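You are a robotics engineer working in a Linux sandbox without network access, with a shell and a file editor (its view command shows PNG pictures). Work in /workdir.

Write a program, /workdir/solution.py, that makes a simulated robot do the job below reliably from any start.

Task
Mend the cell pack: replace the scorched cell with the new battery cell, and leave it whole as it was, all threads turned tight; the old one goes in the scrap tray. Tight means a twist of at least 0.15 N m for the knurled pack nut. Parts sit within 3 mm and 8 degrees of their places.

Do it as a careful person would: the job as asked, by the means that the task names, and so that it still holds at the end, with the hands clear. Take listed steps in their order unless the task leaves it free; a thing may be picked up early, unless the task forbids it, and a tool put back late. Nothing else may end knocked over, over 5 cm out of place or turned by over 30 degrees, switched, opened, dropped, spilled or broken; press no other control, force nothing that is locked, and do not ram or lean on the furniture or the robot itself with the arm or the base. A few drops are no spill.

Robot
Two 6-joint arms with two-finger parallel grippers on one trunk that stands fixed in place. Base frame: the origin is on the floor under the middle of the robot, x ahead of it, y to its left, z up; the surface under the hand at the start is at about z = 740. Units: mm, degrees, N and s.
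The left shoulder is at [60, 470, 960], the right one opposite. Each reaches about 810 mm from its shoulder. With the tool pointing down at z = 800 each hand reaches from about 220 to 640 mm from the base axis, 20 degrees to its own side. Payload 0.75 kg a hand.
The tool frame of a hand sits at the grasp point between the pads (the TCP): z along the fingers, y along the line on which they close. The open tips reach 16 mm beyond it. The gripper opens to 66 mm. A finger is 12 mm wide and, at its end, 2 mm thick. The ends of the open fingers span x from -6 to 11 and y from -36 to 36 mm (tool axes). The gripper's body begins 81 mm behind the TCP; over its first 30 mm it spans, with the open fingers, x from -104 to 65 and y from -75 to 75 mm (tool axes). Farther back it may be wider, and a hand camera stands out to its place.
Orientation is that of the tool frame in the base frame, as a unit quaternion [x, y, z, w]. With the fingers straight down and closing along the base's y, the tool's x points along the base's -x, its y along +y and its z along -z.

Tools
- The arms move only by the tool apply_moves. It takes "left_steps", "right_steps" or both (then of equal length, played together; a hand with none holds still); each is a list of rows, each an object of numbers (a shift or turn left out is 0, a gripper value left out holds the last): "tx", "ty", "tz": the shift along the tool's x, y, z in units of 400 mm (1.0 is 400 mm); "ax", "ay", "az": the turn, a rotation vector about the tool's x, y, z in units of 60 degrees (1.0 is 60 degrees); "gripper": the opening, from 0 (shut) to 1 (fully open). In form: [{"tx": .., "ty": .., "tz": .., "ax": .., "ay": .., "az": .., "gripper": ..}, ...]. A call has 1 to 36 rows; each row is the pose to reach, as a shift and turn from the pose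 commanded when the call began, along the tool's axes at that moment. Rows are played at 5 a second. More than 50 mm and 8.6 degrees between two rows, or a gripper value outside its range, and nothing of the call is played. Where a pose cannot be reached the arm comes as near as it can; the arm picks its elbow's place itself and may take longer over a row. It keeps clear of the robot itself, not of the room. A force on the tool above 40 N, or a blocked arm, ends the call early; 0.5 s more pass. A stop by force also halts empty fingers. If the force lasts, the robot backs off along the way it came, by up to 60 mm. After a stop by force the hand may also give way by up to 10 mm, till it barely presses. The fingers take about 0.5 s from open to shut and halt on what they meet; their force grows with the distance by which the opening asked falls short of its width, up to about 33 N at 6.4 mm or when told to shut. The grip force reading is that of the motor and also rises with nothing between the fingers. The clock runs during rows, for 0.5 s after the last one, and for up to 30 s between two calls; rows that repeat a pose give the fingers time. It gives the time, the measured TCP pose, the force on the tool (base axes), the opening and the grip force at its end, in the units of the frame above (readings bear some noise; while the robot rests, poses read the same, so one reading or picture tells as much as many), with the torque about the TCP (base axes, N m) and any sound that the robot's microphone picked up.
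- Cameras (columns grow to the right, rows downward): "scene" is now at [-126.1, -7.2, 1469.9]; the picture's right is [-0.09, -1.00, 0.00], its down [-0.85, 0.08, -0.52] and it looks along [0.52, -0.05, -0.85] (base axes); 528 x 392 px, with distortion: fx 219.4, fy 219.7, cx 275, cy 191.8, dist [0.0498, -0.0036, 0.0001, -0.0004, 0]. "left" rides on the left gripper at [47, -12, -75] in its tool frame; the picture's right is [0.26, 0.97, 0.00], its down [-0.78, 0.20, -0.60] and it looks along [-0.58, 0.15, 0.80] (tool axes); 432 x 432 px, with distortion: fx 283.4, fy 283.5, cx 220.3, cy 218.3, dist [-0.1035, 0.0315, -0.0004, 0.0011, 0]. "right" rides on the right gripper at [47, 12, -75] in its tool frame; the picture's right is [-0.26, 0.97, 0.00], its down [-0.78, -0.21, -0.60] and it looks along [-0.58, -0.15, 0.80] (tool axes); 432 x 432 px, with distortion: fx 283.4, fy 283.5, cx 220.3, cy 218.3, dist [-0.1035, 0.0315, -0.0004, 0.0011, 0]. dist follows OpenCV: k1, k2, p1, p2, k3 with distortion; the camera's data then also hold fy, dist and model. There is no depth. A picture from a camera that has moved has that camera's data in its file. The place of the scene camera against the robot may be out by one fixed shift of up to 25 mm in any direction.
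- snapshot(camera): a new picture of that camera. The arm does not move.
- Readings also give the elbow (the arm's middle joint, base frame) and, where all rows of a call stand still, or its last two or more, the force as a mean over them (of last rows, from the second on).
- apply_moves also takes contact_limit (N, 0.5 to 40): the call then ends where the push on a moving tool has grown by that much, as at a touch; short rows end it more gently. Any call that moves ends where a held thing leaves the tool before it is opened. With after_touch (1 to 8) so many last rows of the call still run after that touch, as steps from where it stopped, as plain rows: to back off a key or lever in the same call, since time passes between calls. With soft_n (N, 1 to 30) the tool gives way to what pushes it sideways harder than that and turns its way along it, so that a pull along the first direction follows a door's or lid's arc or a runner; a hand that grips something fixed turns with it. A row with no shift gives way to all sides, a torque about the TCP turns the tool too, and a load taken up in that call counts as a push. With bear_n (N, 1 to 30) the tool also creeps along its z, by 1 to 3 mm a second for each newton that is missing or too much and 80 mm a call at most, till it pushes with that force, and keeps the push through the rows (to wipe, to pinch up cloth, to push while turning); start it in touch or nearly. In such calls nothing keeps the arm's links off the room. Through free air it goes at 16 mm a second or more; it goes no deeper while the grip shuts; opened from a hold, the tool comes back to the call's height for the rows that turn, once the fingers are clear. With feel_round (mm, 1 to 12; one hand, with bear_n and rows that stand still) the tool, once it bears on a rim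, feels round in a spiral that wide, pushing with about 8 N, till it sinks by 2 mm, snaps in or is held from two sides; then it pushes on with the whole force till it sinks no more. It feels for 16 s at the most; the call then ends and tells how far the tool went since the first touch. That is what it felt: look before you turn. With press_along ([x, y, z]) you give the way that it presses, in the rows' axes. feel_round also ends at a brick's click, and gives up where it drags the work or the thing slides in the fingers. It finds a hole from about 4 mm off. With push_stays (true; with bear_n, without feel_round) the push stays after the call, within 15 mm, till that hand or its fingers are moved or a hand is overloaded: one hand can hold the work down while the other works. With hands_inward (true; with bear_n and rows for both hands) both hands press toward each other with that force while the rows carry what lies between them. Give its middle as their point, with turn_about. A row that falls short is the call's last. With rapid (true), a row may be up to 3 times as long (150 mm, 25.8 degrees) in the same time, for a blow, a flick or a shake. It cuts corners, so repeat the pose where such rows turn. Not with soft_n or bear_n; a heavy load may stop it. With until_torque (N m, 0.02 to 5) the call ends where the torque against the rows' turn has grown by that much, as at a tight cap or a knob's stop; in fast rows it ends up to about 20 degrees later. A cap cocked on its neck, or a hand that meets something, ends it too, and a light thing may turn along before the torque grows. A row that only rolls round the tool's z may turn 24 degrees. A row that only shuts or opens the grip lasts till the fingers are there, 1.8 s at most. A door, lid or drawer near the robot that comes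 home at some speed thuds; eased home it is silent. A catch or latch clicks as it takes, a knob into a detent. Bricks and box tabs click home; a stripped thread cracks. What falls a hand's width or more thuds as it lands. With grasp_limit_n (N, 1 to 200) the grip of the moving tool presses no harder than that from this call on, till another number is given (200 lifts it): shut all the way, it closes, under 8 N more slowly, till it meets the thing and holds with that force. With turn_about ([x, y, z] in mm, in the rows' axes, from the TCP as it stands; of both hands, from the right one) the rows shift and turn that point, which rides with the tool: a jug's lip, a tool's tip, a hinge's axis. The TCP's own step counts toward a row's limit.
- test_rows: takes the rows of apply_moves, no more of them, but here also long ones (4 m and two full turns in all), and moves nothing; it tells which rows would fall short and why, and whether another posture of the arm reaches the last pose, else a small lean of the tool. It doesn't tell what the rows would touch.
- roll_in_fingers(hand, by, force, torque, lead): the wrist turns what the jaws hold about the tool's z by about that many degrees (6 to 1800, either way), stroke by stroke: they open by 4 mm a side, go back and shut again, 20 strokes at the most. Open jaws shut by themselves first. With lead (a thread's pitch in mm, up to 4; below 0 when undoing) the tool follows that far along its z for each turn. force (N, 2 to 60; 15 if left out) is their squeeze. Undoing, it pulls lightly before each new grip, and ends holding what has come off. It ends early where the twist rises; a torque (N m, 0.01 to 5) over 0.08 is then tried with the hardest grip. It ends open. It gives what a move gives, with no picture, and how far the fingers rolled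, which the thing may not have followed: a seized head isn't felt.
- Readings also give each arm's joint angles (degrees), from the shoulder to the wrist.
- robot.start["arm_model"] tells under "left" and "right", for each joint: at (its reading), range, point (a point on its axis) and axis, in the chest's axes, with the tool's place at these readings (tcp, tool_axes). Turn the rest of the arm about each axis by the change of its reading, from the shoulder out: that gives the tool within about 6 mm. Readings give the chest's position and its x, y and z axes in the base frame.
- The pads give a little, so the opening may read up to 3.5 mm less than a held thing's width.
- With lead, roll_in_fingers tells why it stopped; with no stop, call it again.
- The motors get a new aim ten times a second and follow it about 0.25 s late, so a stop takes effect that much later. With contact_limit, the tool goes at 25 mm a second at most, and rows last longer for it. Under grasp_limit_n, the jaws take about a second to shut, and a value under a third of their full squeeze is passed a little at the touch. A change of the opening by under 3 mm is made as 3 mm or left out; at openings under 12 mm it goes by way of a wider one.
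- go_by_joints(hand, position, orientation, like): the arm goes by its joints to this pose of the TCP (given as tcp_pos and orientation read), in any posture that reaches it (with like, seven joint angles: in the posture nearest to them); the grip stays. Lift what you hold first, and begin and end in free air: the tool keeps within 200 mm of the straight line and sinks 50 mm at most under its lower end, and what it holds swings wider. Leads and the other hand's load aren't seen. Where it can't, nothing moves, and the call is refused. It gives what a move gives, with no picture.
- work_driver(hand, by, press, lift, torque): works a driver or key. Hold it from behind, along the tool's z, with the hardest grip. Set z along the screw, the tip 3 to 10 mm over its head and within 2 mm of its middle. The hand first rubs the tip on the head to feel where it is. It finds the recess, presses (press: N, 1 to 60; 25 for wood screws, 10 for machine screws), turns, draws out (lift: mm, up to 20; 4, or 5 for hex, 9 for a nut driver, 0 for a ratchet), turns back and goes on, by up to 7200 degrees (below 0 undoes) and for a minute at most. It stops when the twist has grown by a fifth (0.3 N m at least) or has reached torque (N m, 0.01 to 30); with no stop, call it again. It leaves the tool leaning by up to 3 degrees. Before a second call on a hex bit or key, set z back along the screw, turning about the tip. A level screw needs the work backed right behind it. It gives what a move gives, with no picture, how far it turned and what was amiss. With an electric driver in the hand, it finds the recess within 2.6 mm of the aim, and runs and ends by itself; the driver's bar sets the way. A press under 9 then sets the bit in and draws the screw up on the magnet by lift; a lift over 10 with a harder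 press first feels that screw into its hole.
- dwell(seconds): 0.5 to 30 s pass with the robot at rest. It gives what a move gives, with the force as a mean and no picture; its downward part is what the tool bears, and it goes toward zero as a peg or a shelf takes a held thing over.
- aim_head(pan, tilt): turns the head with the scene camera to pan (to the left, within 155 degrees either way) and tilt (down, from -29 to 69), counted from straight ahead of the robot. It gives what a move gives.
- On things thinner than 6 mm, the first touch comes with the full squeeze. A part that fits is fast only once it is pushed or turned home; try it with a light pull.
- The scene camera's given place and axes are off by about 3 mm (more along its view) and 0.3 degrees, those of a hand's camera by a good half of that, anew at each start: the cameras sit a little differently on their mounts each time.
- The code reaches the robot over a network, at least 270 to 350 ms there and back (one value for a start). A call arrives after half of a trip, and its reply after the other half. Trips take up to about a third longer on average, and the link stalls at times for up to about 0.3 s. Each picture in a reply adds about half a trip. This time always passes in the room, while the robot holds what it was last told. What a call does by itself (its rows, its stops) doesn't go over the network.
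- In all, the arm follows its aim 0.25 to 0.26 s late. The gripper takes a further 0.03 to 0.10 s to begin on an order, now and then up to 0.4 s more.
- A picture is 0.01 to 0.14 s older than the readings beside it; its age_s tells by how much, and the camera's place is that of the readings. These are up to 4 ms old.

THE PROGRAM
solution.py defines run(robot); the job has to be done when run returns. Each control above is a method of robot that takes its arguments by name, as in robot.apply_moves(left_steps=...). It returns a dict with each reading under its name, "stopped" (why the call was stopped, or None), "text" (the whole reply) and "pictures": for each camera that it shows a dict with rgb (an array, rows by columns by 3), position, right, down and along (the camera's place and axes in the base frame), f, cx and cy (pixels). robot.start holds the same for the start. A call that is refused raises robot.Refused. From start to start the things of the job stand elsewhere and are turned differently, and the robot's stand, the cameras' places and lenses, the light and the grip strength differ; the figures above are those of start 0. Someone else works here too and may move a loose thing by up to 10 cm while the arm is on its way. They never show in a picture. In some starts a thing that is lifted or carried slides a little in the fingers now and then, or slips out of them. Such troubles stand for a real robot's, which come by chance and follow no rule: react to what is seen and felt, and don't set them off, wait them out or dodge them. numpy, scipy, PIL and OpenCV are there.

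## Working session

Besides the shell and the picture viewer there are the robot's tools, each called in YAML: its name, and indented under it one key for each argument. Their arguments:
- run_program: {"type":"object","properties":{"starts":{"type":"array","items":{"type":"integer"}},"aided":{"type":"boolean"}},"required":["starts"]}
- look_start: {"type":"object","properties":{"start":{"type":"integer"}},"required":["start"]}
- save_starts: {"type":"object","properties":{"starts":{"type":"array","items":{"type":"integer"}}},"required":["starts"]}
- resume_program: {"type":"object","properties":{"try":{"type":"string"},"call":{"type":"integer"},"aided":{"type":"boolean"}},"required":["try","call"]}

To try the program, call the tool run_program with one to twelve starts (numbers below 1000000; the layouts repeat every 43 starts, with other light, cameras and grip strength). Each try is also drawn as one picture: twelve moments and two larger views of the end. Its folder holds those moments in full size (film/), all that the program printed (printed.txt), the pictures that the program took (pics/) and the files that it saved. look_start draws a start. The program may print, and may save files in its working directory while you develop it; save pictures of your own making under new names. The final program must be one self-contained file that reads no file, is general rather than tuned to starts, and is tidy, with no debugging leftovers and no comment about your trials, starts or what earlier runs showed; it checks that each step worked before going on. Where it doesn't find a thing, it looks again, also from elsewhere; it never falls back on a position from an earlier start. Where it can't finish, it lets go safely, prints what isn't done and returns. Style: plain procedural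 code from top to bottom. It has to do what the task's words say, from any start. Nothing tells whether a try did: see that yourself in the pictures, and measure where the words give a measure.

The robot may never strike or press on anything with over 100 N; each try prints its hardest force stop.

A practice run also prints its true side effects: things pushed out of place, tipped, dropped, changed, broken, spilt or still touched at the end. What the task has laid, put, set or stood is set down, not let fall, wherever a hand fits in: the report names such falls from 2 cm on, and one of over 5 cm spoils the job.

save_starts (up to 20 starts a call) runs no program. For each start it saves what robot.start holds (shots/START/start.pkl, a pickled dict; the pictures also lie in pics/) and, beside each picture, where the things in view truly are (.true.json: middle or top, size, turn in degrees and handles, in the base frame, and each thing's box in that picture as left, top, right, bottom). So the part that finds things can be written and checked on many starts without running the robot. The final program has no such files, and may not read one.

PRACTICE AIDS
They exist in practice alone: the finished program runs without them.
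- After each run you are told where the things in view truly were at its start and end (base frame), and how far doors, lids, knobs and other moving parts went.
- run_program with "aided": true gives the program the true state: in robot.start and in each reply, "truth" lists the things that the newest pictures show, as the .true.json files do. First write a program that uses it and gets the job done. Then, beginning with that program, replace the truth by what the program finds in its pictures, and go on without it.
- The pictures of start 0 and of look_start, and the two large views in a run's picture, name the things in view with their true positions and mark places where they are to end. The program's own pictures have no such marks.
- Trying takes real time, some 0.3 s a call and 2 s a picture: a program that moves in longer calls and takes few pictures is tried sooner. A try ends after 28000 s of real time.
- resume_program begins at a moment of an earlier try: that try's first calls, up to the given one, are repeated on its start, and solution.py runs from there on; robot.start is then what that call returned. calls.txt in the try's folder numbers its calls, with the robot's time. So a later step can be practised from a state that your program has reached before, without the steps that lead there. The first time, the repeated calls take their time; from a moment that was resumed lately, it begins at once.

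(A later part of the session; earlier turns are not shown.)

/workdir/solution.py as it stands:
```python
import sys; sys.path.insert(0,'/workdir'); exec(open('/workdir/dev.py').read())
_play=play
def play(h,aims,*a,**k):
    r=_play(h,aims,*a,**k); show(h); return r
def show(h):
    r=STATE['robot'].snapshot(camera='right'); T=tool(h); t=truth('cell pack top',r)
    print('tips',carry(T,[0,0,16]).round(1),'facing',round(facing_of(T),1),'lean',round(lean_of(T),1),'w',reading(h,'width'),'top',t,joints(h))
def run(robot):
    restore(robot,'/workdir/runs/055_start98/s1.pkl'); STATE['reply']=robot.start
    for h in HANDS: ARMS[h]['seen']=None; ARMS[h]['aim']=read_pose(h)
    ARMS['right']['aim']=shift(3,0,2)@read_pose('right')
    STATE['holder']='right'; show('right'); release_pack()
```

```bash
cd /workdir && cat src/g_look.py src/f_room.py
```

```text
# ---------------------------------------------------------------- looking

MOUNTS = {"left": shift(47, -12, -75) @ turn(-31.19, -23.95, 72.46),
          "right": shift(47, 12, -75) @ turn(-25.67, -33.37, 100.85)}


def look(hand):
    """A hand camera's picture, with the camera's true pose and what hides part of the view.

    The picture's data refine the tool's pose, and it shows how a load sits in the fingers.
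    """
    arm = ARMS[hand]
    picture = classify(call("snapshot", camera=hand)["pictures"][hand])
    arm["seen"] = camera_pose(picture) @ inv(MOUNTS[hand])
    arm["bias"] = 0.5 * arm["bias"] + 0.5 * (arm["seen"][:3, 3] - reading(hand, "tcp_pos"))
    picture["q"] = angles(hand)
    picture["pose"] = tool(hand) @ arm["mount"]
    picture["hiding"] = [(finger_model(reading(hand, "width")), inv(arm["mount"]))]
    if arm["load"]:
        measure_load(hand, picture)
        picture["hiding"].append((model_of(arm["load"]), inv(arm["mount"]) @ arm["held"]))
    trace_picture(picture)
    return picture


def measure_load(hand, picture):
    """Refit the pose of a held thing, which can slide and pivot between the pads.

    Right over the pack a cell mirrors its cup, and its foot can't be made out.
    """
    arm = ARMS[hand]
    name, fits = arm["load"], []
    if name == "new" and "pack" in PLACES and norm(pose_error(tool(hand) @ arm["held"], PLACES["pack"])[:2]) < 32:
        return
    axes = shift(z=GRIPS[name]["height"]) @ turn(z=heading(arm["held"][1, :3]) - 90)
    slid = [shift(z=z) for z in (0, 8)]
    pivoted = [shift(z=TIP / 2) @ turn(y=angle) @ shift(z=-TIP / 2) for angle in range(-96, 97, 12)]
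    for changes, doubt, enough in ((slid[:1], 1, 0.8), (slid, 4, 0.45), (pivoted, 4, 0.55)):
        spread, searches = (2 * doubt, 0.4, 1.5 * doubt, 0.1, 3 * doubt, 0.5), (30, 20) * (doubt > 1) + (10, 6, 4, 3, 3)
        for solids, change in product(guises(name)[:2], changes):
            guess = inv(arm["mount"]) @ change @ arm["held"]
            pose, share, count = fit(picture, solids, guess, picture["hiding"], spread, searches, axes)
            fits.append((share ** 2 * count / (10 + doubt), pose, share, count))
        _, pose, share, count = max(fits, key=lambda result: result[0])
        trace("load", name, share, count, (arm["mount"] @ pose)[:3, 3], (arm["mount"] @ pose)[:2, 2] * 57.3)
        if share > enough and count > (15 if name == "nut" else 28):
            arm["held"] = arm["mount"] @ pose
            return


def match(picture, name, guess, turns, hiding, slack):
    """Fit a thing's model from a guess at several turns; give how well it fits, and its pose in the camera's frame."""
    flats, askew = name in ("pack", "top"), name in ("old", "new") and 5 < lean_of(guess) % 90 < 85
    doubt = 10 if askew else slack if flats and (name == "top" or "top" in FITTED) else 0.06
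    axes = frame(guess[:3, :3].T, [0, 0, CELL_H / 2 if askew else GRIPS[name]["height"]])
    found, least = [], 0.5 if stands(guess) and name != "top" and name not in STATE["fallen"] else 0.65
    for solids, angle in product(guises(name), turns if flats else [0]):
        pose, share, count = fit(picture, solids, inv(picture["pose"]) @ guess @ turn(z=angle), hiding,
                                 (30, 30, 4 if askew else 3 * doubt, doubt, doubt, 20), (16, 10, 6, 4, 3, 3), axes)
        middle, place = middle_of(name, pose), picture["pose"] @ pose
        rise = underside(name, place) - underside(name, guess)
        level = -4 < rise < np.clip(abs(lean_of(place) - 90), 4, 12) if askew else abs(rise) < 10 * slack
        hidden = name != "pack" and norm(middle) > min(cast(hiding, unit(middle)[None])[0][0] + 15, 380)
        trace_if(share > 0.45, "fit", name, share, count, (picture["pose"] @ pose)[:3, 3], lean_of(picture["pose"] @ pose), level, hidden)
        if share > least and count > 20 and level and not hidden:
            found.append((share * count, share, pose))
    return next((f[1:] for f in found if f[0] >= 0.95 * max(f[0] for f in found)), (0.0, None))


def recognise(picture, name, slack=1):
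    """A thing's pose in the camera's frame: where it was, or else wherever and however the picture shows it.

    slack tells how much the camera's own pose is in doubt.
    """
    hiding = picture["hiding"]
    if name != "pack" and "pack" in PLACES:
        hiding = hiding + [(model_of("pack"), inv(picture["pose"]) @ PLACES["pack"])]
    kinds, best = ["open pack" if name == "pack" and "top" not in FITTED else name], (0.0, None)
    if name in PLACES:
        best = match(picture, name, PLACES[name], [0] if "open pack" in kinds else [0, 60], hiding, slack)
    kinds += [kind for kind in FALLEN if kind.endswith(name)]
    guesses = (spot @ FALLEN.get(kind, bearing(name, PLACES.get(name, np.eye(4)))) for kind in kinds
               for spot in spots(picture, kind, ground_seen(picture), (240, 240)) if plausible(kind, spot))
    while best[0] <= 0.8 * (name in STATE["fallen"]) and (guess := next(guesses, None)) is not None:
        found = match(picture, name, guess, sorted(range(-160, 181, 20), key=abs), hiding, slack)
        best = max(best, found, key=lambda result: result[0])
    return best[1]


def meet_level(picture, pixels, z):
    """Where the rays through pixels meet a level."""
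    place, ways = picture["pose"][:3, 3], rays(picture, pixels) @ picture["pose"][:3, :3].T
    return place + ways * (place[2] - z) / np.maximum(-ways[:, 2:], 0.3)


def ground_seen(picture):
    return meet_level(picture, [[picture["cx"], picture["cy"]]], TABLE_Z)[0, :2]


def plausible(kind, pose):
    """Whether a thing can be there: not on the leaflet, whose pictures look like it, nor inside the pack."""
    if kind != "leaflet" and "leaflet" in PLACES:
        x, y, _ = carry(inv(PLACES["leaflet"]), pose[:3, 3])
        if abs(x) < 215 and y > 0:
            return False
    if kind in ("pack", "open pack", "leaflet") or "pack" not in PLACES:
        return True
    gap = norm(pose[:2, 3] - PLACES["pack"][:2, 3])
    return gap < 35 if kind == "perched nut" else gap > (18 if kind.startswith(("leaning", "propped")) else 35)


def bearing(name, pose):
    """A thing's turn about the vertical; a round thing has none."""
    return turn(z=heading(pose[:3, 0]) * (name in ("pack", "top")))


def white_end(picture, cell):
    """Whether the upper end of a cell shows the white ring of a sound cell's plus pole, which is grey in the shade."""
    pixels = project(picture, carry(inv(picture["pose"]) @ cell, ring(5.5, CELL_H - 1.5, 12)))
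    trace("white", sample(picture["like"], pixels[None])[0].mean(0)[[WHITE, GREY]])
    return sample(picture["like"], pixels[None])[0].mean(0)[[WHITE, GREY]].sum() > 0.5 + 0.8 * max(cell[2, 2], 0)


def shows_boss(picture, nut):
    """Whether the nut's face has the step of its boss, which belongs underneath."""
    points = carry(inv(picture["pose"]) @ nut, [ring(r, NUT_H, 24) for r in np.arange(5, 10.6, 0.5)])
    light = sample(cv2.GaussianBlur(picture["image"], (0, 0), 0.7), project(picture, points)).mean(2)
    dip = np.percentile(1 - light.min(0) / light.max(0), 80)
    trace("boss", dip)
    return dip > 0.22


def sight(hand, name, picture=None):
    """Look at a thing and note where it is; tell whether it was seen."""
    picture = picture or look(hand)
    seen = recognise(picture, name)
    if seen is None:
        return False
    pose, height = picture["pose"] @ seen, GRIPS[name]["height"]
    if stands(pose):
        pose = shift(*carry(pose, [0, 0, height]) - [0, 0, height]) @ bearing(name, pose)
        if name == "nut" and name in STATE["fallen"] and shows_boss(picture, pose):
            pose = pose @ shift(z=NUT_H) @ turn(x=180)
        if name == "new" and name in STATE["fallen"] and not white_end(picture, pose):
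            pose = pose @ END_FOR_END
    elif name in ("old", "new") and pose[:3, 2] @ PLACES.get(name, pose)[:3, 2] < -0.8:
        pose = pose @ END_FOR_END
    PLACES[name] = pose
    return True


def ground_is(picture, material, place, radius):
    """How much of the ground about a place looks like a material, as far as it is in view."""
    seen = carry(inv(picture["pose"]), place + np.vstack([ring(r * radius, 0, 12) for r in (0.3, 0.65, 1)]))
    pixels = project(picture, seen)
    shown = (cast(picture["hiding"], unit(seen))[1] == BACK) & (abs(pixels - picture["cx"]) < picture["cx"]).all(1)
    return sample(picture["like"], pixels[None])[0, shown, material].mean() if shown.sum() > 3 else 1.0


def viewpoint(hand, point, distance, spin=0.0, least=0.0):
    """A free pose that shows a point between the open fingers, leaning outward as the reach demands."""
    radial = outward(hand, point)
    poses = [upright(point[:2], point[2], radial, lean) @ turn(z=-spin - more) @ shift(15, 0, -distance)
             for lean in np.arange(least, 56, 5) for more in (0, -30, 30, -60, 60, -90, 90)]
    points, boxes = obstacles(), hand_boxes(FULL_OPEN)
    return next((p for p in poses if reaches(hand, p) and room([p], boxes, points) > 15), None)


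def overview():
    """The scene camera's picture."""
    picture = STATE["scene"] = classify(call("snapshot", camera="scene")["pictures"]["scene"])
    picture.update(pose=shift(*STATE["scene shift"]) @ camera_pose(picture), hiding=[])
    trace_picture(picture)
    return picture


def survey():
    """Look over the table, and note what is new or has been moved."""
    picture = overview()
    wanted = {"leaflet": "leaflet" not in PLACES, "tray": True, "pack": "top" in FITTED,
              "new": "new" not in FITTED | STATE["fallen"]}
    for name in filter(wanted.get, wanted):
        found = [pose for pose in spots(picture, name) if plausible(name, pose)]
        stayed = name != "tray" and name in PLACES and any(norm(p[:2, 3] - PLACES[name][:2, 3]) < 15 for p in found)
        if found and not stayed:
            PLACES[name] = found[0]


def strays():
    """The places where the scene camera saw something small on the mat that is not accounted for."""
    picture = STATE["scene"]
    covered = (picture["like"][..., MAT] < 0.7).astype(np.uint8)
    small = cv2.morphologyEx(covered, cv2.MORPH_TOPHAT, cv2.getStructuringElement(cv2.MORPH_ELLIPSE, (31, 31)))
    known = [carry(pose, OUTLINES[name]) for name, pose in PLACES.items()] + [hand_points(home(h)) for h in HANDS]
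    for points in known:
        hull = cv2.convexHull(np.rint(project(picture, carry(inv(picture["pose"]), points))).astype(np.int32))
        cv2.polylines(cv2.fillConvexPoly(small, hull, 0), [hull], True, 0, 4)
    _, _, sizes, middles = cv2.connectedComponentsWithStats(cv2.erode(small, np.ones((2, 2), np.uint8)))
    places = meet_level(picture, middles, TABLE_Z + 15)[(sizes[:, 4] > 2) & (sizes[:, 4] < 900)]
    return [p for p in places if 185 < p[0] < 640 and abs(p[1]) < 480 and plausible("nut", shift(*p))]


def view(hand, point, distance):
    """Take a hand to where its camera shows a point; tell whether there is such a place."""
    pose = viewpoint(hand, point, distance)
    if pose is not None:
        make_way(hand)
        travel(hand, pose, FULL_OPEN)
    return pose is not None


def examine(name):
    """Take a close look at a thing on the table."""
    locate(name)
    middle = middle_of(name, PLACES[name])
    hand = next((hand for hand in nearest_hands(middle) if view(hand, middle, 100)), None)
    if hand is None:
        del PLACES[name]
        raise Setback(f"{TITLES[name]} is out of reach")
    must_see(hand, name)


def locate(name):
    """Look for a missing thing with the hand cameras: at what the scene camera saw, then all over the mat."""
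    if name in PLACES:
        return
    last = np.r_[STATE["missed at"], TABLE_Z + 20]
    table = grid([240, 400, 550], range(-375, 376, 150), last[2:])
    mat = [place for place in table if ground_is(STATE["scene"], MAT, place, 60) > 0.3]
    for places in (strays(), [last, PLACES["tray"][:3, 3]] + mat):
        for place in sorted(places, key=lambda p: norm(p - last)):
            if view(nearest_hands(place)[0], place, 170) and sight(nearest_hands(place)[0], name):
                return
    raise Setback(f"{TITLES[name]} is not to be seen")


# ---------------------------------------------------------------- calibration

def calibrate_mount(hand, picture):
    """Find where the camera sits on the hand from the outline of the open fingers."""
    lines = [(FINGER_ROOT[0], FINGER_TIP[0], np.linspace(0.05, 0.96, 25)),
             (FINGER_TIP[0], FINGER_TIP[1], np.linspace(0.15, 0.85, 10)),
             (FINGER_TIP[2], FINGER_ROOT[2], np.linspace(0.04, 0.7, 20))]
    points = np.array([a + (b - a) * t for a, b, steps in lines for t in steps]) + [0, reading(hand, "width") / 2, 0]
    ways = np.array([unit(b - a) for a, b, steps in lines for _ in steps])
    points, ways = np.vstack([points, points * [1, -1, 1]]), np.vstack([ways, ways * [-1, 1, -1]])

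    def pixels_at(offset, where):
        return project(picture, carry(inv(shift(*offset) @ MOUNTS[hand]), where))

    offset = np.zeros(3)
    for reach in (25, 16, 10, 6, 3):
        pixels = pixels_at(offset, points)
        way = unit(pixels_at(offset, points + 0.1 * ways) - pixels)
        normals = np.c_[way[:, 1], -way[:, 0]]
        away, clear = find_edges(picture, pixels, normals, np.full(len(way), BLACK), np.full(len(way), BACK), reach)
        found = pixels + away[:, None] * normals
        result = least_squares(lambda x: np.r_[((pixels_at(x, points) - found) * normals).sum(1) * clear, x / 2],
                               offset, loss="cauchy", f_scale=reach / 4)
        offset = result.x
    share = np.mean((clear > 0.5) & (abs(result.fun[:-3]) < 1))
    trace("mount", hand, offset, share)
    if share > 0.6:
        ARMS[hand]["mount"] = shift(*offset) @ MOUNTS[hand]
    return share > 0.6


def solve_offsets(hand, views):
    """Find the joints' offsets that make views of the standing pack agree.

    views holds pairs of joint readings and the pack's pose in the camera's frame.
    Gives the pack's pose, or None where the views disagree.
    """
    arm = ARMS[hand]
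    first = forward(hand, views[0][0] + arm["offsets"])[0] @ arm["mount"] @ views[0][1]

    def pack_at(x):
        return shift(*first[:2, 3] + x[9:11], TABLE_Z) @ turn(z=heading(first[:3, 0]) + x[11])

    def misses(x):
        mount = shift(*x[6:9]) @ arm["mount"]
        errors = [pose_error(forward(hand, q + x[:6])[0] @ mount @ seen @ shift(z=80), pack_at(x) @ shift(z=80))
                  for q, seen in views]
        return np.r_[np.ravel(errors) / 0.2, x / [0.4, 0.5, 0.5, 3, 3, 2, 0.3, 0.3, 0.3, 50, 50, 20]]

    result = least_squares(misses, np.r_[arm["offsets"], np.zeros(6)])
    worst = 0.2 * abs(result.fun[:-12]).max()
    trace("calibrate", hand, result.x, worst)
    if worst > 1.2:
        return None
    arm["offsets"], arm["mount"] = result.x[:6], shift(*result.x[6:9]) @ arm["mount"]
    return pack_at(result.x)


def calibrate_arm(hand):
    """Look at the pack from several sides to learn how the arm's readings err."""
    arm, views = ARMS[hand], []
    for distance, spin, least in ((130, 0, 5), (65, -60, 0), (60, 60, 0), (60, 0, 35), (60, 0, 0)):
        pose = viewpoint(hand, carry(PLACES["pack"], [0, 0, 81]), distance, spin, least)
        if pose is None:
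            continue
        travel(hand, pose, FULL_OPEN)
        picture = look(hand)
        if not views:
            calibrate_mount(hand, picture)
        seen = recognise(picture, "pack", 5)
        if seen is None:
            del PLACES["pack"]
            raise Setback("the pack is not where it was")
        views.append((picture["q"], seen))
        pack = solve_offsets(hand, views[1:] or views)
        require(pack is not None, "the views of the pack disagree")
        PLACES["pack"] = pack
    require(len(views) > 2, f"the {hand} hand can't get a view of the pack")
    arm["pack"] = PLACES["pack"][:3, 3]
    go_home(hand)


def join_frames(scene_pack):
    """Turn both arms' frames about their shoulders, and shift the scene camera's, to agree on the pack."""
    def pack_seen(hand, angle):
        return shoulder(hand) + carry(turn(z=angle), ARMS[hand]["pack"] - shoulder(hand))

    turns = least_squares(lambda a: np.r_[pack_seen("left", a[0]) - pack_seen("right", a[1]), a], [0, 0]).x
    trace("join", ARMS["right"]["pack"] - ARMS["left"]["pack"], turns)
    for hand, angle in zip(HANDS, turns):
        ARMS[hand]["offsets"][0] += angle * np.sign(ARMS[hand]["model"]["axis"][0][2])
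    PLACES["pack"] = frame((turn(z=turns[1]) @ PLACES["pack"])[:3, :3], pack_seen("right", turns[1]))
    error = PLACES["pack"][:2, 3] - scene_pack[:2, 3]
    STATE["scene shift"] += error
    PLACES.update({name: shift(*error) @ pose for name, pose in PLACES.items() if name != "pack"})


# ---------------------------------------------------------------- room to move

DECK = np.vstack([grid([177], range(-420, 421, 10), [795, 815]), grid([117, 147, 177], range(-420, 421, 10), [838])])
LATTICE = grid(*[np.linspace(-1, 1, 4)] * 3)


def outline(name):
    """Points on the outside of a thing, in its own frame."""
    if name == "leaflet":
        return sheet(range(-217, 218, 14), range(0, 267, 14))
    if name == "tray":
        return np.vstack([grid([-70, 70], range(-55, 56, 11), [15, 35]), grid(range(-70, 71, 10), [-55, 55], [15, 35])])
    rings = {"pack": [(32, 0), (28, 26), (25, 55), (32, 81), (NUT_R, NUT_Z + NUT_H)],
             "top": [(28, 0), (32, 14), (9, 20)], "nut": [(NUT_R, 0), (NUT_R, NUT_H)]}
    return np.vstack([ring(r, z, 12) for r, z in rings.get(name, [(CELL_R, z) for z in (0, 22, 44, CELL_H)])])


OUTLINES = {name: outline(name) for name in [*GRIPS, "tray", "leaflet"]}


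def middle_of(name, pose):
    return carry(pose, OUTLINES[name]).mean(0)


def underside(name, pose):
    return carry(pose, OUTLINES[name])[:, 2].min()


def hand_boxes(opening, load=None, held=None, gap=0.0):
    """Middles and half sizes of boxes round the fingertips, the rest of a gripper and its load, in the tool's frame."""
    half = opening / 2
    fingers = [(-6, 11, half + 9, -5, TIP), (-18, 18, half + 22, -30, -5)]
    body = [(-28, 25, half + 27, -75, -30), (-22, 16, 75, -96, -75), (-115, -40, 22, -137, -95),
            (15, 66, 34, -95, -72), (-42, 42, 42, -240, -96)]
    boxes = [[[x0, side * gap / 2, z0], [x1, side * y, z1]] for x0, x1, y, z0, z1 in fingers for side in (-1, 1)]
    boxes += [[[x0, -y, z0], [x1, y, z1]] for x0, x1, y, z0, z1 in body]
    if load:
        points = carry(held, OUTLINES[load])
        boxes.append([points.min(0), points.max(0)])
    low, high = np.swapaxes(boxes, 0, 1)
    return (high + low) / 2, abs(high - low) / 2


def hand_points(pose, opening=FULL_OPEN):
    middles, halves = hand_boxes(opening)
    return carry(pose, (middles[:, None] + halves[:, None] * LATTICE).reshape(-1, 3))


def obstacles(*but):
    """Points on the robot's deck, on the holding hand and on the things on the table, but for the named ones."""
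    holder = [hand_points(tool(STATE["holder"]))] if STATE["holder"] else []
    return np.vstack([DECK, *holder] + [carry(p, OUTLINES[name]) for name, p in PLACES.items() if name not in but])


def room(poses, boxes, points):
    """The least distance, up to 40, from boxes that ride on the tool at some poses to points."""
    least = 40.0
    for pose in poses:
        local = carry(inv(pose), points)
        local = local[norm(local[:, :2], axis=1) < 160]
        beyond = abs(local[:, None] - boxes[0]) - boxes[1]
        least = np.min(norm(np.maximum(beyond, 0), axis=2) + np.minimum(beyond.max(2), 0), initial=least)
    return least


def lowest(pose, boxes):
    """The heights over the table of the undersides of boxes that ride on the tool."""
    return carry(pose, boxes[0])[:, 2] - boxes[1] @ abs(pose[2, :3]) - TABLE_Z


def freest(hand, poses):
    """The first of some poses beside the pack that leaves a hand and its load room, or else the one with the most."""
    arm = ARMS[hand]
    boxes, points = hand_boxes(reading(hand, "width"), arm["load"], arm["held"]), obstacles(arm["load"], "pack")
    return max(poses, key=lambda pose: min(room([pose], boxes, points), 12))


def travel(hand, goal, opening=None):
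    """Go to a true pose, rising on the way no higher than is needed to clear everything.

    Only close to its ends may the way leave less room than the arm can sag.
    """
    arm, start = ARMS[hand], tool(hand)
    boxes = hand_boxes(max(reading(hand, "width"), opening or 0), arm["load"], arm["held"])
    points, routes = obstacles(arm["load"]), []
    narrows = [(end[:2, 3], room([end], boxes, points) - 2) for end in (start, goal)]

    def spare(pose):
        return room([pose], boxes, points) - min(20, *(free + norm(pose[:2, 3] - xy) / 2 for xy, free in narrows))

    for level in min(max(start[2, 3], goal[2, 3]), TABLE_Z + 180) + np.arange(0, 161, 20):
        first, last = (within_reach(hand, shift(z=max(level - p[2, 3], 0)) @ p) for p in (start, goal))
        plumb = [upright(p[:2, 3], p[2, 3], facing_of(p)) for p in (first, last) if lean_of(p) < 142]
        route = [first] + [p for p in plumb if reaches(hand, p)] + [last]
        poses = [pose for ends in zip(route, route[1:]) for pose in line(hand, *ends, 15)]
        over_table = min(lowest(pose, boxes).min() for pose in poses)
        routes.append((min(map(spare, poses)) if over_table > 15 else over_table - 100, route))
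        if routes[-1][0] > 0 or level > TABLE_Z + 280:
            break
    route = max(routes, key=lambda option: option[0])[1] + [within_reach(hand, goal)]
    for stop in route:
        if stop is route[-1] or min(norm(pose_error(stop, end)) for end in (start, route[-1])) > 8:
            move(hand, stop, opening, 20 if arm["load"] else 35)
            require(norm(lack(hand, stop)) < 30, f"the {hand} arm was stopped on its way")


def home(hand):
    place = (250, 330 if hand == "left" else -330)
    return upright(place, 1040, outward(hand, place))


def go_home(hand):
    if norm(lack(hand, home(hand))) > 40:
        travel(hand, home(hand))


def other_than(hand):
    return HANDS[hand == "left"]


def nearest_hands(place):
    return sorted(HANDS, key=lambda hand: norm(place[:2] - shoulder(hand)[:2]))


def make_way(hand):
    """Send the other hand home unless it holds the pack."""
    if not STATE["holder"]:
        go_home(other_than(hand))
```

```bash
cd /workdir && python3 build.py && cp final.py solution.py && wc -l solution.py && python3 mock.py "range(0,43)" | tail -8
```

```text
lines 2043 False
unused {'run'}
unused in any_grasp {'_held', '_hand'}
2043 solution.py
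8 [381, 106] l:pack l:top l:new l:old l:new l:top l:nut l:old (-4, 'deck', 3, 'left', ['set_down', 'travel', 'move']) []
18 [287, 95] l:top r:new l:old l:new l:top l:nut l:old (-2, 'tray', 6, 'right', ['persist', 'put_on_nut', 'hold_pack']) []
33 [359, 23] l:top r:old l:new l:top l:nut r:nut r:old  ['swing leaflet 20']
failed 0 of 43 takes 6.27906976744186
```

run_program:
  starts: [141,122,128,134,103,104,105,106,109,110,111,112]

```text
start 141: the program ran to its end; ended at 815 s after 565 calls; force stops 0; side effects: none; picture: runs/060_start141/film.png
truly, at the start (base frame, mm): cell pack base middle [312.0, 217.0, 787.0], turned -67.0 degrees; battery cell middle [324.0, 207.0, 780.0], turned -67.0 degrees; battery cell middle [204.0, 78.0, 772.0], turned -43.0 degrees; cell pack top middle [311.0, 217.0, 817.0], turned -67.0 degrees; knurled pack nut middle [312.0, 217.0, 834.0], turned -67.0 degrees; scorched cell middle [297.0, 211.0, 780.0], turned -67.0 degrees; scrap top [286.0, -30.0, 744.0], turned -170.0 degrees; scrap tray middle [286.0, -30.0, 757.0], turned -170.0 degrees; leaflet middle [598.0, 115.0, 873.0], turned -86.0 degrees
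truly, at the end (base frame, mm): cell pack base middle [323.0, 216.0, 787.0], turned -79.0 degrees; battery cell middle [308.0, 213.0, 780.0], turned -30.0 degrees; cell pack top middle [323.0, 216.0, 817.0], turned -79.0 degrees; knurled pack nut middle [319.0, 327.0, 747.0], turned 84.0 degrees; scorched cell middle [272.0, -33.0, 776.0], turned -81.0 degrees; scrap top [286.0, -30.0, 744.0], turned -170.0 degrees; scrap tray middle [286.0, -30.0, 757.0], turned -170.0 degrees
the hands can't both get at the pack
the hands can't both get at the pack
the hands can't both get at the pack
the hands can't both get at the pack
the hands can't both get at the pack
the hands can't both get at the pack
the hands can't both get at the pack
not done: screw the nut tight; put the scorched cell in the scrap tray; put the pack back; bring the hands clear

start 122: the program ran to its end; ended at 965 s after 678 calls; force stops 0; side effects: none; picture: runs/060_start122/film.png
truly, at the start (base frame, mm): cell pack base middle [445.0, 82.0, 787.0], turned -111.0 degrees; battery cell middle [448.0, 67.0, 780.0], turned -111.0 degrees; battery cell middle [367.0, 12.0, 772.0], turned 90.0 degrees; cell pack top middle [445.0, 82.0, 817.0], turned -111.0 degrees; knurled pack nut middle [445.0, 82.0, 834.0], turned -111.0 degrees; scorched cell middle [431.0, 88.0, 780.0], turned -111.0 degrees; scrap top [498.0, -215.0, 744.0], turned -105.0 degrees; scrap tray middle [498.0, -215.0, 757.0], turned -105.0 degrees; leaflet middle [696.0, 111.0, 873.0], turned -80.0 degrees
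truly, at the end (base frame, mm): cell pack base middle [449.0, 84.0, 787.0], turned -110.0 degrees; battery cell middle [452.0, 69.0, 780.0], turned -111.0 degrees; battery cell middle [434.0, 89.0, 780.0], turned 102.0 degrees; cell pack top middle [449.0, 84.0, 817.0], turned -109.0 degrees; knurled pack nut middle [449.0, 84.0, 834.0], turned 31.0 degrees; scorched cell middle [498.0, -216.0, 776.0], turned -117.0 degrees; scrap top [498.0, -215.0, 744.0], turned -105.0 degrees; scrap tray middle [498.0, -215.0, 757.0], turned -105.0 degrees
the nut bears a twist of 0.30 N m
the pack is mended

start 128: the program ran to its end; ended at 958 s after 677 calls; force stops 0; side effects: none; picture: runs/060_start128/film.png
truly, at the start (base frame, mm): cell pack base middle [442.0, 65.0, 787.0], turned -80.0 degrees; battery cell middle [452.0, 53.0, 780.0], turned -80.0 degrees; battery cell middle [448.0, 80.0, 780.0], turned -80.0 degrees; battery cell middle [365.0, 33.0, 772.0], turned -37.0 degrees; cell pack top middle [442.0, 65.0, 817.0], turned -80.0 degrees; knurled pack nut middle [442.0, 65.0, 834.0], turned -80.0 degrees; scorched cell middle [427.0, 63.0, 780.0], turned -80.0 degrees; scrap top [371.0, -132.0, 744.0], turned -129.0 degrees; scrap tray middle [371.0, -132.0, 757.0], turned -129.0 degrees
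truly, at the end (base frame, mm): cell pack base middle [443.0, 70.0, 787.0], turned -78.0 degrees; battery cell middle [454.0, 59.0, 780.0], turned -78.0 degrees; battery cell middle [428.0, 67.0, 780.0], turned -42.0 degrees; cell pack top middle [443.0, 70.0, 817.0], turned -77.0 degrees; knurled pack nut middle [443.0, 70.0, 834.0], turned 53.0 degrees; scorched cell middle [369.0, -131.0, 776.0], turned -101.0 degrees; scrap top [371.0, -132.0, 744.0], turned -129.0 degrees; scrap tray middle [371.0, -132.0, 757.0], turned -129.0 degrees
the nut bears a twist of 0.27 N m
the pack is mended

start 134: the program ran to its end; ended at 983 s after 627 calls; force stops 0; side effects: none; picture: runs/060_start134/film.png
truly, at the start (base frame, mm): cell pack base middle [309.0, 252.0, 787.0], turned -72.0 degrees; battery cell middle [312.0, 267.0, 780.0], turned -72.0 degrees; battery cell middle [332.0, 346.0, 772.0], turned -15.0 degrees; cell pack top middle [309.0, 252.0, 817.0], turned -72.0 degrees; knurled pack nut middle [309.0, 252.0, 834.0], turned -72.0 degrees; scorched cell middle [294.0, 247.0, 780.0], turned -72.0 degrees; scrap top [284.0, 92.0, 744.0], turned -38.0 degrees; scrap tray middle [284.0, 92.0, 757.0], turned -38.0 degrees; leaflet middle [424.0, 515.0, 873.0], turned -36.0 degrees
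truly, at the end (base frame, mm): cell pack base middle [335.0, 237.0, 787.0], turned -54.0 degrees; battery cell middle [323.0, 228.0, 780.0], turned 8.0 degrees; cell pack top middle [335.0, 238.0, 817.0], turned -52.0 degrees; knurled pack nut middle [335.0, 238.0, 834.0], turned -49.0 degrees; scorched cell middle [281.0, 93.0, 776.0], turned -54.0 degrees; scrap top [284.0, 92.0, 744.0], turned -38.0 degrees; leaflet middle [424.0, 515.0, 873.0], turned -36.0 degrees; scrap tray middle [284.0, 92.0, 757.0], turned -38.0 degrees
the nut bears a twist of 0.36 N m
the pack is mended

start 103: the program ran to its end; ended at 1045 s after 722 calls; force stops 0; side effects: none; picture: runs/060_start103/film.png
truly, at the start (base frame, mm): cell pack base middle [383.0, 94.0, 787.0], turned -144.0 degrees; battery cell middle [377.0, 80.0, 780.0], turned -144.0 degrees; battery cell middle [399.0, 96.0, 780.0], turned -144.0 degrees; battery cell middle [370.0, -58.0, 772.0], turned 122.0 degrees; cell pack top middle [383.0, 94.0, 817.0], turned -144.0 degrees; knurled pack nut middle [383.0, 94.0, 834.0], turned -144.0 degrees; scorched cell middle [374.0, 107.0, 780.0], turned -144.0 degrees; scrap top [314.0, -236.0, 744.0], turned -101.0 degrees; scrap tray middle [314.0, -236.0, 757.0], turned -101.0 degrees; leaflet middle [637.0, -132.0, 873.0], turned -80.0 degrees
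truly, at the end (base frame, mm): cell pack base middle [390.0, 99.0, 787.0], turned -143.0 degrees; battery cell middle [384.0, 85.0, 780.0], turned -141.0 degrees; battery cell middle [380.0, 111.0, 780.0], turned 137.0 degrees; cell pack top middle [390.0, 99.0, 817.0], turned -142.0 degrees; knurled pack nut middle [390.0, 99.0, 834.0], turned 28.0 degrees; scorched cell middle [316.0, -211.0, 776.0], turned -94.0 degrees; scrap top [314.0, -236.0, 744.0], turned -101.0 degrees; scrap tray middle [314.0, -236.0, 757.0], turned -101.0 degrees
the fingers missed the pack's top
the nut bears a twist of 0.29 N m
the pack is mended

start 104: the program ran to its end; ended at 1104 s after 699 calls; force stops 0; side effects: none; picture: runs/060_start104/film.png
truly, at the start (base frame, mm): cell pack base middle [287.0, 95.0, 787.0], turned -82.0 degrees; battery cell middle [297.0, 83.0, 780.0], turned -82.0 degrees; battery cell middle [293.0, 109.0, 780.0], turned -82.0 degrees; battery cell middle [433.0, -164.0, 772.0], turned 163.0 degrees; cell pack top middle [287.0, 95.0, 817.0], turned -82.0 degrees; knurled pack nut middle [287.0, 95.0, 834.0], turned -82.0 degrees; scorched cell middle [272.0, 93.0, 780.0], turned -82.0 degrees; scrap top [309.0, -86.0, 744.0], turned 48.0 degrees; scrap tray middle [309.0, -86.0, 757.0], turned 48.0 degrees; leaflet middle [608.0, 35.0, 873.0], turned -85.0 degrees
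truly, at the end (base frame, mm): cell pack base middle [287.0, 105.0, 787.0], turned -87.0 degrees; battery cell middle [272.0, 104.0, 780.0], turned 65.0 degrees; cell pack top middle [287.0, 105.0, 817.0], turned -86.0 degrees; knurled pack nut middle [287.0, 105.0, 834.0], turned 130.0 degrees; scorched cell middle [291.0, -63.0, 776.0], turned -100.0 degrees; scrap top [309.0, -86.0, 744.0], turned 48.0 degrees; scrap tray middle [309.0, -86.0, 757.0], turned 48.0 degrees
the nut bears a twist of 0.35 N m
the pack is mended

start 105: the program ran to its end; ended at 1084 s after 702 calls; force stops 0; side effects: none; picture: runs/060_start105/film.png
truly, at the start (base frame, mm): cell pack base middle [403.0, 63.0, 787.0], turned -79.0 degrees; battery cell middle [413.0, 51.0, 780.0], turned -79.0 degrees; battery cell middle [408.0, 77.0, 780.0], turned -79.0 degrees; battery cell middle [309.0, -46.0, 772.0], turned 106.0 degrees; cell pack top middle [403.0, 63.0, 817.0], turned -79.0 degrees; knurled pack nut middle [403.0, 63.0, 834.0], turned -79.0 degrees; scorched cell middle [388.0, 60.0, 780.0], turned -79.0 degrees; scrap top [431.0, -119.0, 744.0], turned 63.0 degrees; scrap tray middle [431.0, -119.0, 757.0], turned 63.0 degrees; leaflet middle [715.0, -141.0, 873.0], turned -95.0 degrees
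truly, at the end (base frame, mm): cell pack base middle [411.0, 62.0, 787.0], turned -67.0 degrees; battery cell middle [397.0, 56.0, 780.0], turned 116.0 degrees; cell pack top middle [411.0, 62.0, 817.0], turned -66.0 degrees; knurled pack nut middle [411.0, 62.0, 834.0], turned 115.0 degrees; scorched cell middle [421.0, -75.0, 776.0], turned -66.0 degrees; scrap top [431.0, -120.0, 744.0], turned 63.0 degrees; scrap tray middle [431.0, -120.0, 757.0], turned 63.0 degrees
the nut bears a twist of 0.29 N m
the pack is mended

start 106: the program ran to its end; ended at 1052 s after 705 calls; force stops 0; side effects: none; picture: runs/060_start106/film.png
truly, at the start (base frame, mm): cell pack base middle [305.0, 47.0, 787.0], turned -123.0 degrees; battery cell middle [305.0, 32.0, 780.0], turned -123.0 degrees; battery cell middle [437.0, 153.0, 772.0], turned 99.0 degrees; cell pack top middle [305.0, 47.0, 817.0], turned -123.0 degrees; knurled pack nut middle [305.0, 47.0, 834.0], turned -123.0 degrees; scorched cell middle [292.0, 56.0, 780.0], turned -123.0 degrees; scrap top [340.0, -233.0, 744.0], turned -120.0 degrees; scrap tray middle [340.0, -233.0, 757.0], turned -120.0 degrees; leaflet middle [670.0, 78.0, 873.0], turned -103.0 degrees
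truly, at the end (base frame, mm): cell pack base middle [300.0, 55.0, 787.0], turned -126.0 degrees; battery cell middle [299.0, 40.0, 780.0], turned -130.0 degrees; battery cell middle [288.0, 64.0, 780.0], turned 109.0 degrees; cell pack top middle [300.0, 55.0, 817.0], turned -125.0 degrees; knurled pack nut middle [300.0, 55.0, 834.0], turned 45.0 degrees; scorched cell middle [341.0, -232.0, 776.0], turned -109.0 degrees; scrap top [340.0, -233.0, 744.0], turned -120.0 degrees; scrap tray middle [340.0, -233.0, 757.0], turned -120.0 degrees
the nut bears a twist of 0.32 N m
the pack is mended

start 109: the program ran to its end; ended at 923 s after 625 calls; force stops 0; side effects: none; picture: runs/060_start109/film.png
truly, at the start (base frame, mm): cell pack base middle [438.0, -8.0, 787.0], turned -25.0 degrees; battery cell middle [429.0, 5.0, 780.0], turned -25.0 degrees; battery cell middle [300.0, -27.0, 772.0], turned -177.0 degrees; cell pack top middle [438.0, -8.0, 817.0], turned -25.0 degrees; knurled pack nut middle [438.0, -8.0, 834.0], turned -25.0 degrees; scorched cell middle [431.0, -22.0, 780.0], turned -25.0 degrees; scrap top [437.0, -154.0, 744.0], turned 19.0 degrees; scrap tray middle [437.0, -154.0, 757.0], turned 19.0 degrees; leaflet middle [670.0, -20.0, 873.0], turned -91.0 degrees
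truly, at the end (base frame, mm): cell pack base middle [426.0, -30.0, 787.0], turned -25.0 degrees; battery cell middle [441.0, -29.0, 780.0], turned -25.0 degrees; battery cell middle [417.0, -18.0, 780.0], turned -25.0 degrees; battery cell middle [420.0, -44.0, 780.0], turned -171.0 degrees; cell pack top middle [426.0, -30.0, 817.0], turned -24.0 degrees; knurled pack nut middle [426.0, -30.0, 834.0], turned -157.0 degrees; scorched cell middle [427.0, -148.0, 776.0], turned -31.0 degrees; scrap top [437.0, -154.0, 744.0], turned 19.0 degrees; scrap tray middle [437.0, -154.0, 757.0], turned 19.0 degrees
the nut bears a twist of 0.31 N m
the pack is mended

start 110: the program ran to its end; ended at 1061 s after 733 calls; force stops 0; side effects: none; picture: runs/060_start110/film.png
truly, at the start (base frame, mm): cell pack base middle [360.0, -54.0, 787.0], turned -107.0 degrees; battery cell middle [364.0, -69.0, 780.0], turned -107.0 degrees; battery cell middle [372.0, -44.0, 780.0], turned -107.0 degrees; battery cell middle [468.0, 52.0, 772.0], turned 146.0 degrees; cell pack top middle [360.0, -54.0, 817.0], turned -107.0 degrees; knurled pack nut middle [360.0, -54.0, 834.0], turned -107.0 degrees; scorched cell middle [346.0, -50.0, 780.0], turned -107.0 degrees; scrap top [411.0, -233.0, 744.0], turned -106.0 degrees; scrap tray middle [411.0, -233.0, 757.0], turned -106.0 degrees; leaflet middle [690.0, -112.0, 873.0], turned -102.0 degrees
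truly, at the end (base frame, mm): cell pack base middle [365.0, -61.0, 787.0], turned -106.0 degrees; battery cell middle [376.0, -50.0, 780.0], turned -107.0 degrees; battery cell middle [350.0, -57.0, 780.0], turned 127.0 degrees; cell pack top middle [365.0, -61.0, 817.0], turned -105.0 degrees; knurled pack nut middle [365.0, -61.0, 834.0], turned 121.0 degrees; scorched cell middle [409.0, -222.0, 776.0], turned -107.0 degrees; scrap top [411.0, -233.0, 744.0], turned -106.0 degrees; scrap tray middle [411.0, -233.0, 757.0], turned -106.0 degrees
the fingers missed the pack's top
the pack's top slipped out of the fingers
the nut bears a twist of 0.27 N m
the pack is mended

start 111: the program ran to its end; ended at 967 s after 648 calls; force stops 0; side effects: none; picture: runs/060_start111/film.png
truly, at the start (base frame, mm): cell pack base middle [417.0, 67.0, 787.0], turned -56.0 degrees; battery cell middle [416.0, 82.0, 780.0], turned -56.0 degrees; battery cell middle [389.0, 168.0, 772.0], turned -89.0 degrees; cell pack top middle [417.0, 67.0, 817.0], turned -56.0 degrees; knurled pack nut middle [417.0, 67.0, 834.0], turned -56.0 degrees; scorched cell middle [404.0, 58.0, 780.0], turned -56.0 degrees; scrap top [296.0, -229.0, 744.0], turned -101.0 degrees; scrap tray middle [296.0, -229.0, 757.0], turned -101.0 degrees; leaflet middle [647.0, 48.0, 873.0], turned -76.0 degrees
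truly, at the end (base frame, mm): cell pack base middle [416.0, 71.0, 787.0], turned -57.0 degrees; battery cell middle [430.0, 64.0, 780.0], turned -59.0 degrees; battery cell middle [415.0, 86.0, 780.0], turned -55.0 degrees; battery cell middle [404.0, 62.0, 780.0], turned -2.0 degrees; cell pack top middle [416.0, 71.0, 817.0], turned -56.0 degrees; knurled pack nut middle [416.0, 71.0, 834.0], turned -146.0 degrees; scorched cell middle [293.0, -223.0, 776.0], turned -71.0 degrees; scrap top [296.0, -229.0, 744.0], turned -101.0 degrees; scrap tray middle [296.0, -229.0, 757.0], turned -101.0 degrees
the nut bears a twist of 0.36 N m
the pack is mended

start 112: the program ran to its end; ended at 1027 s after 688 calls; force stops 0; side effects: none; picture: runs/060_start112/film.png
truly, at the start (base frame, mm): cell pack base middle [334.0, 55.0, 787.0], turned -107.0 degrees; battery cell middle [337.0, 40.0, 780.0], turned -107.0 degrees; battery cell middle [462.0, 167.0, 772.0], turned -128.0 degrees; cell pack top middle [334.0, 55.0, 817.0], turned -107.0 degrees; knurled pack nut middle [334.0, 55.0, 834.0], turned -107.0 degrees; scorched cell middle [319.0, 60.0, 780.0], turned -107.0 degrees; scrap top [530.0, -99.0, 744.0], turned -23.0 degrees; scrap tray middle [530.0, -99.0, 757.0], turned -23.0 degrees; leaflet middle [692.0, 280.0, 873.0], turned -43.0 degrees
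truly, at the end (base frame, mm): cell pack base middle [336.0, 64.0, 787.0], turned -110.0 degrees; battery cell middle [339.0, 48.0, 780.0], turned -107.0 degrees; battery cell middle [348.0, 74.0, 780.0], turned -113.0 degrees; battery cell middle [322.0, 69.0, 780.0], turned -117.0 degrees; cell pack top middle [336.0, 64.0, 817.0], turned -108.0 degrees; knurled pack nut middle [336.0, 64.0, 834.0], turned 51.0 degrees; scorched cell middle [531.0, -94.0, 776.0], turned -178.0 degrees; scrap top [530.0, -99.0, 744.0], turned -23.0 degrees
the pack's top slipped out of the fingers
the nut bears a twist of 0.31 N m
the pack is mended
```

```bash
cd /workdir; cat mock.py | head -150; ls runs/060_start141; ls runs/060_start141/pics | wc -l
```

```text
"""kinematic stand-in for the robot: finds dead ends of the planning"""
exec(open('/workdir/dev.py').read())
import traceback
LOG=[]; TRUE={}; W={}; M={}
def trace(*a):
    if a[0] in('SETBACK',): LOG.append(str(a[1]))
    if a[0]=='TAKE': M['takes'].append(a[1][0]+':'+a[2])
def trace_step(k): M['step']=k
def trace_picture(p): pass
def print(*a,_p=print,**k):
    if k.pop('force',0): _p(*a,flush=True)
    elif str(a[0]).startswith('not done'): LOG.append('NOT DONE')
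def read_pose(h): return ARMS[h].get('aim',rpose(STATE['reply'],h))
tool=read_pose
def joints(h): return np.array(posture(h,ARMS[h]['aim']))
def reading(h,n): return W[h] if n=='width' else np.zeros(3)
def pushing(h): return 10*(h==STATE['holder'])
def calibrate_mount(*a): return True
def check(h,pose):
    a=ARMS[h]; b=hand_boxes(W[h],a['load'],a['held'],W[h]*(not a['load']))
    pts={n:carry(p,OUTLINES[n]) for n,p in TRUE.items() if n!=a['load'] and n!=M.get('near')}; pts['deck']=DECK; mm,hh=hand_boxes(60,gap=56); pts['hand']=carry(tool(other_than(h)),(mm[:,None]+hh[:,None]*LATTICE).reshape(-1,3))
    for n,p in pts.items():
        if n=='pack' and (norm(pose[:2,3]-TRUE['pack'][:2,3])<50 or h==STATE['holder']): continue
        if n in GRIPS and norm(carry(inv(pose),carry(TRUE[n],[0,0,GRIPS[n]['height']]))[:2])<8: continue
        r=room([pose],b if not(n=='hand' and a['load']=='nut') else hand_boxes(26),p)
        if r<M['room'][0]: M['room']=(round(r),n,M['step'],h,[f.name for f in traceback.extract_stack()][-5:-2])
def play(h,aims,opening=None,**o):
    if opening is not None and opening>0: W[h]=min(opening,66)
    for aim in aims:
        if norm(wrist_of(aim)-shoulder(h))>606: LOG.append('reach %d '%M['step']+str([f.name for f in traceback.extract_stack()][-6:-1])); return dict(arrived=False,stopped=None)
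        ARMS[h]['aim']=aim; check(h,aim)
    return dict(arrived=True,stopped=None)
def move(h,goal,opening=None,step=30.): return play(h,[within_reach(h,a,REACH+7) for a in line(h,ARMS[h]['aim'],goal,20)],opening)['arrived']
def swing(h,goal):
    q0,q1=inverse(h,ARMS[h]['aim']),inverse(h,goal)
    for t in np.linspace(.08,.92,12):
        p=forward(h,q0+(q1-q0)*t)[0]
        for n in TRUE:
            r=room([p],hand_boxes(66),carry(TRUE[n],OUTLINES[n]))
            if r<25: LOG.append('swing %s %d'%(n,r//5*5))
    ARMS[h]['aim']=goal
def settle(h,goal,*a,**k): move(h,goal); require(norm(lack(h,goal))<3,'cannot settle')
def approach(h,goal,*a,**k): move(h,goal); return norm(lack(h,goal))
def lower(h,z,*a): move(h,shift(z=z-tool(h)[2,3])@tool(h)); return 0
def back_off(h,d,*a): return play(h,[tool(h)@shift(z=-d-2)])['arrived']
def grip(h,opening):
    a=ARMS[h]
    if opening>0:
        if a['load'] and a['load'] not in FITTED: TRUE[a['load']]=tool(h)@a['held']
        elif a['load']: TRUE.pop(a['load'],None)
        a['load']=None; W[h]=min(opening,66)
    import inspect; n=inspect.stack(0)[1].frame.f_locals.get('name')
    return GRIPS[n]['width']-1.5 if opening==0 and n in GRIPS else W[h]
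_req=require
def require(c,t):
    if 'missed' not in t: _req(c,t)
def look(h):
    a=ARMS[h]; return dict(pose=tool(h)@a['mount'],f=283,fy=283,cx=218,cy=218,hiding=[(finger_model(GRIPS[a['load']]['width'] if a['load'] else W[h]),inv(a['mount']))])
def free(n,p):
    o=np.vstack([carry(q,OUTLINES[k]) for k,q in TRUE.items() if k!=n]+([hand_points(tool(STATE['holder']))] if STATE.get('holder') else [])); me=carry(p,OUTLINES[n])
    inside=n!='tray' and 'tray' in TRUE and (abs(carry(inv(TRUE['tray']),p[:3,3])[:2])<[70,55]).all()
    behind='leaflet' in TRUE and n!='leaflet' and carry(inv(TRUE['leaflet']),p[:3,3])[1]>0
    return cKDTree(o[:,:2]).query(me[:,:2])[0].min()>22 and me[:,0].min()>205 and p[0,3]<540 and not inside and not behind
def sight(h,n,picture=None):
    if n in M['movable'] and not ARMS[h]['load'] and RNG.random()<.3 and not (n=='pack' and STATE['holder']==other_than(h)):
        for _ in range(30):
            p=shift(*RNG.uniform(30,100)*toward(RNG.uniform(0,360)))@TRUE[n]
            if free(n,p): TRUE[n]=p; M['movable']=[]; M['takes'].append(f'<{n}@{M["step"]} {p[:2,3].astype(int)}>'); break
    p=look(h); m=carry(inv(p['pose'])@TRUE[n],OUTLINES[n]); u=project(p,m)
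    vis=((abs(u-218)<215).all(1)&(cast(p['hiding'],unit(m))[1]==BACK)).mean()
    if vis>(.15 if n=='pack' else .6): PLACES[n]=TRUE[n]; return True
    return False
def ground_is(p,mat,place,r):
    if p!='scene': return 1
    P=place+np.vstack([ring(k*r,0,12) for k in(.3,.65,1)])
    return ((P[:,0]>222)&~(abs(carry(inv(TRUE['tray']),P)[:,:2])<[75,60]).all(1)&~((abs(carry(inv(TRUE['leaflet']),P)[:,:2]-[0,150])<[217,150]).all(1) if 'leaflet' in TRUE else np.zeros(36,bool))).mean()
def strays(): return [TRUE[n][:3,3]+[0,0,15] for n in TRUE if n not in PLACES]
def survey():
    STATE['scene']='scene'
    PLACES.update({n:TRUE[n] for n in TRUE if n in('leaflet','tray') or n=='pack' and 'top' in FITTED or n=='new' and 'new' not in FITTED})
def get_bearings():
    survey()
    for h in HANDS: go_home(h)
    for h in HANDS:
        n=0
        for d,s,l in ((130,0,5),(65,-60,0),(60,60,0),(60,0,35),(60,0,0)):
            v=viewpoint(h,carry(PLACES['pack'],[0,0,81]),d,s,l)
            if v is not None: travel(h,v,66); n+=1
        require(n>2,'views'); go_home(h)
def inspect_pack(h):
    require(view(h,carry(PLACES['pack'],[0,0,TOP_Z]),75),'no view of pack'); must_see(h,'pack')
def top_gap(h): return 0
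def fit(p,s,pose,*a): return pose,1,100
def nut_lifts(h): return M['step']==1 and back_off(h,5)
THREAD=2.1
def screw_down(h,a,b): regrip_nut(h,b); roll(h,b-a); return .3
STEPS[0]=(get_bearings,STEPS[0][1])
class R:
    class Refused(Exception): pass
def one(s):
    global RNG; RNG=np.random.default_rng(s); LOG.clear(); TRUE.clear(); W.update(left=66,right=66); M.clear(); STATE.clear()
    M.update(takes=[],room=(40,),movable=[] if s<1000 else [['new'],['nut'],['top'],['old'],['pack']][s//40%5])
    r=R(); r.start=pickle.load(open(f'/workdir/shots/{s%43}/start.pkl','rb')); L=layout(s%43)
    for k in ('leaflet','tray','pack','new'):
        if k not in L: continue
        c,y=L[k]
        if k=='leaflet': c=c-100*toward(y+90)
        TRUE[k]=shift(*c,740)@turn(z=y-90*(k=='pack'))
    if s>=43:
        for k in ('tray','pack','new'):
            for _ in range(30):
                p=shift(*RNG.normal(0,20,2))@TRUE[k]@turn(z=RNG.normal(0,20))
                if free(k,p) and (k!='pack' or p[0,3]<445): TRUE[k]=p; break
    TRUE['new']=shift(*TRUE['new'][:3,3]); p0=TRUE['pack']
    try: run(r)
    except Exception: LOG.append('CRASH '+traceback.format_exc()[-300:])
    return s,p0[:2,3].astype(int).tolist(),' '.join(M['takes']),M['room'],sorted(set(LOG))
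if __name__=='__main__':
    from multiprocessing import Pool
    S=eval(sys.argv[1]); n=0; k=0
    for r in Pool(2).imap(one,S):
        n+='NOT DONE' in r[4]; k+=r[2].count(':')
        if len(S)<6 or 'NOT DONE' in r[4] or r[3][0]<1 or any('is not where' not in x for x in r[4]): print(*r[:3],r[3] if r[3][0]<1 or len(S)<6 else '',r[4],force=1)
    print('failed',n,'of',len(S),'takes',k/len(S),force=1)
calls.txt
film
film.png
pics
printed.txt
solution.py
132
```

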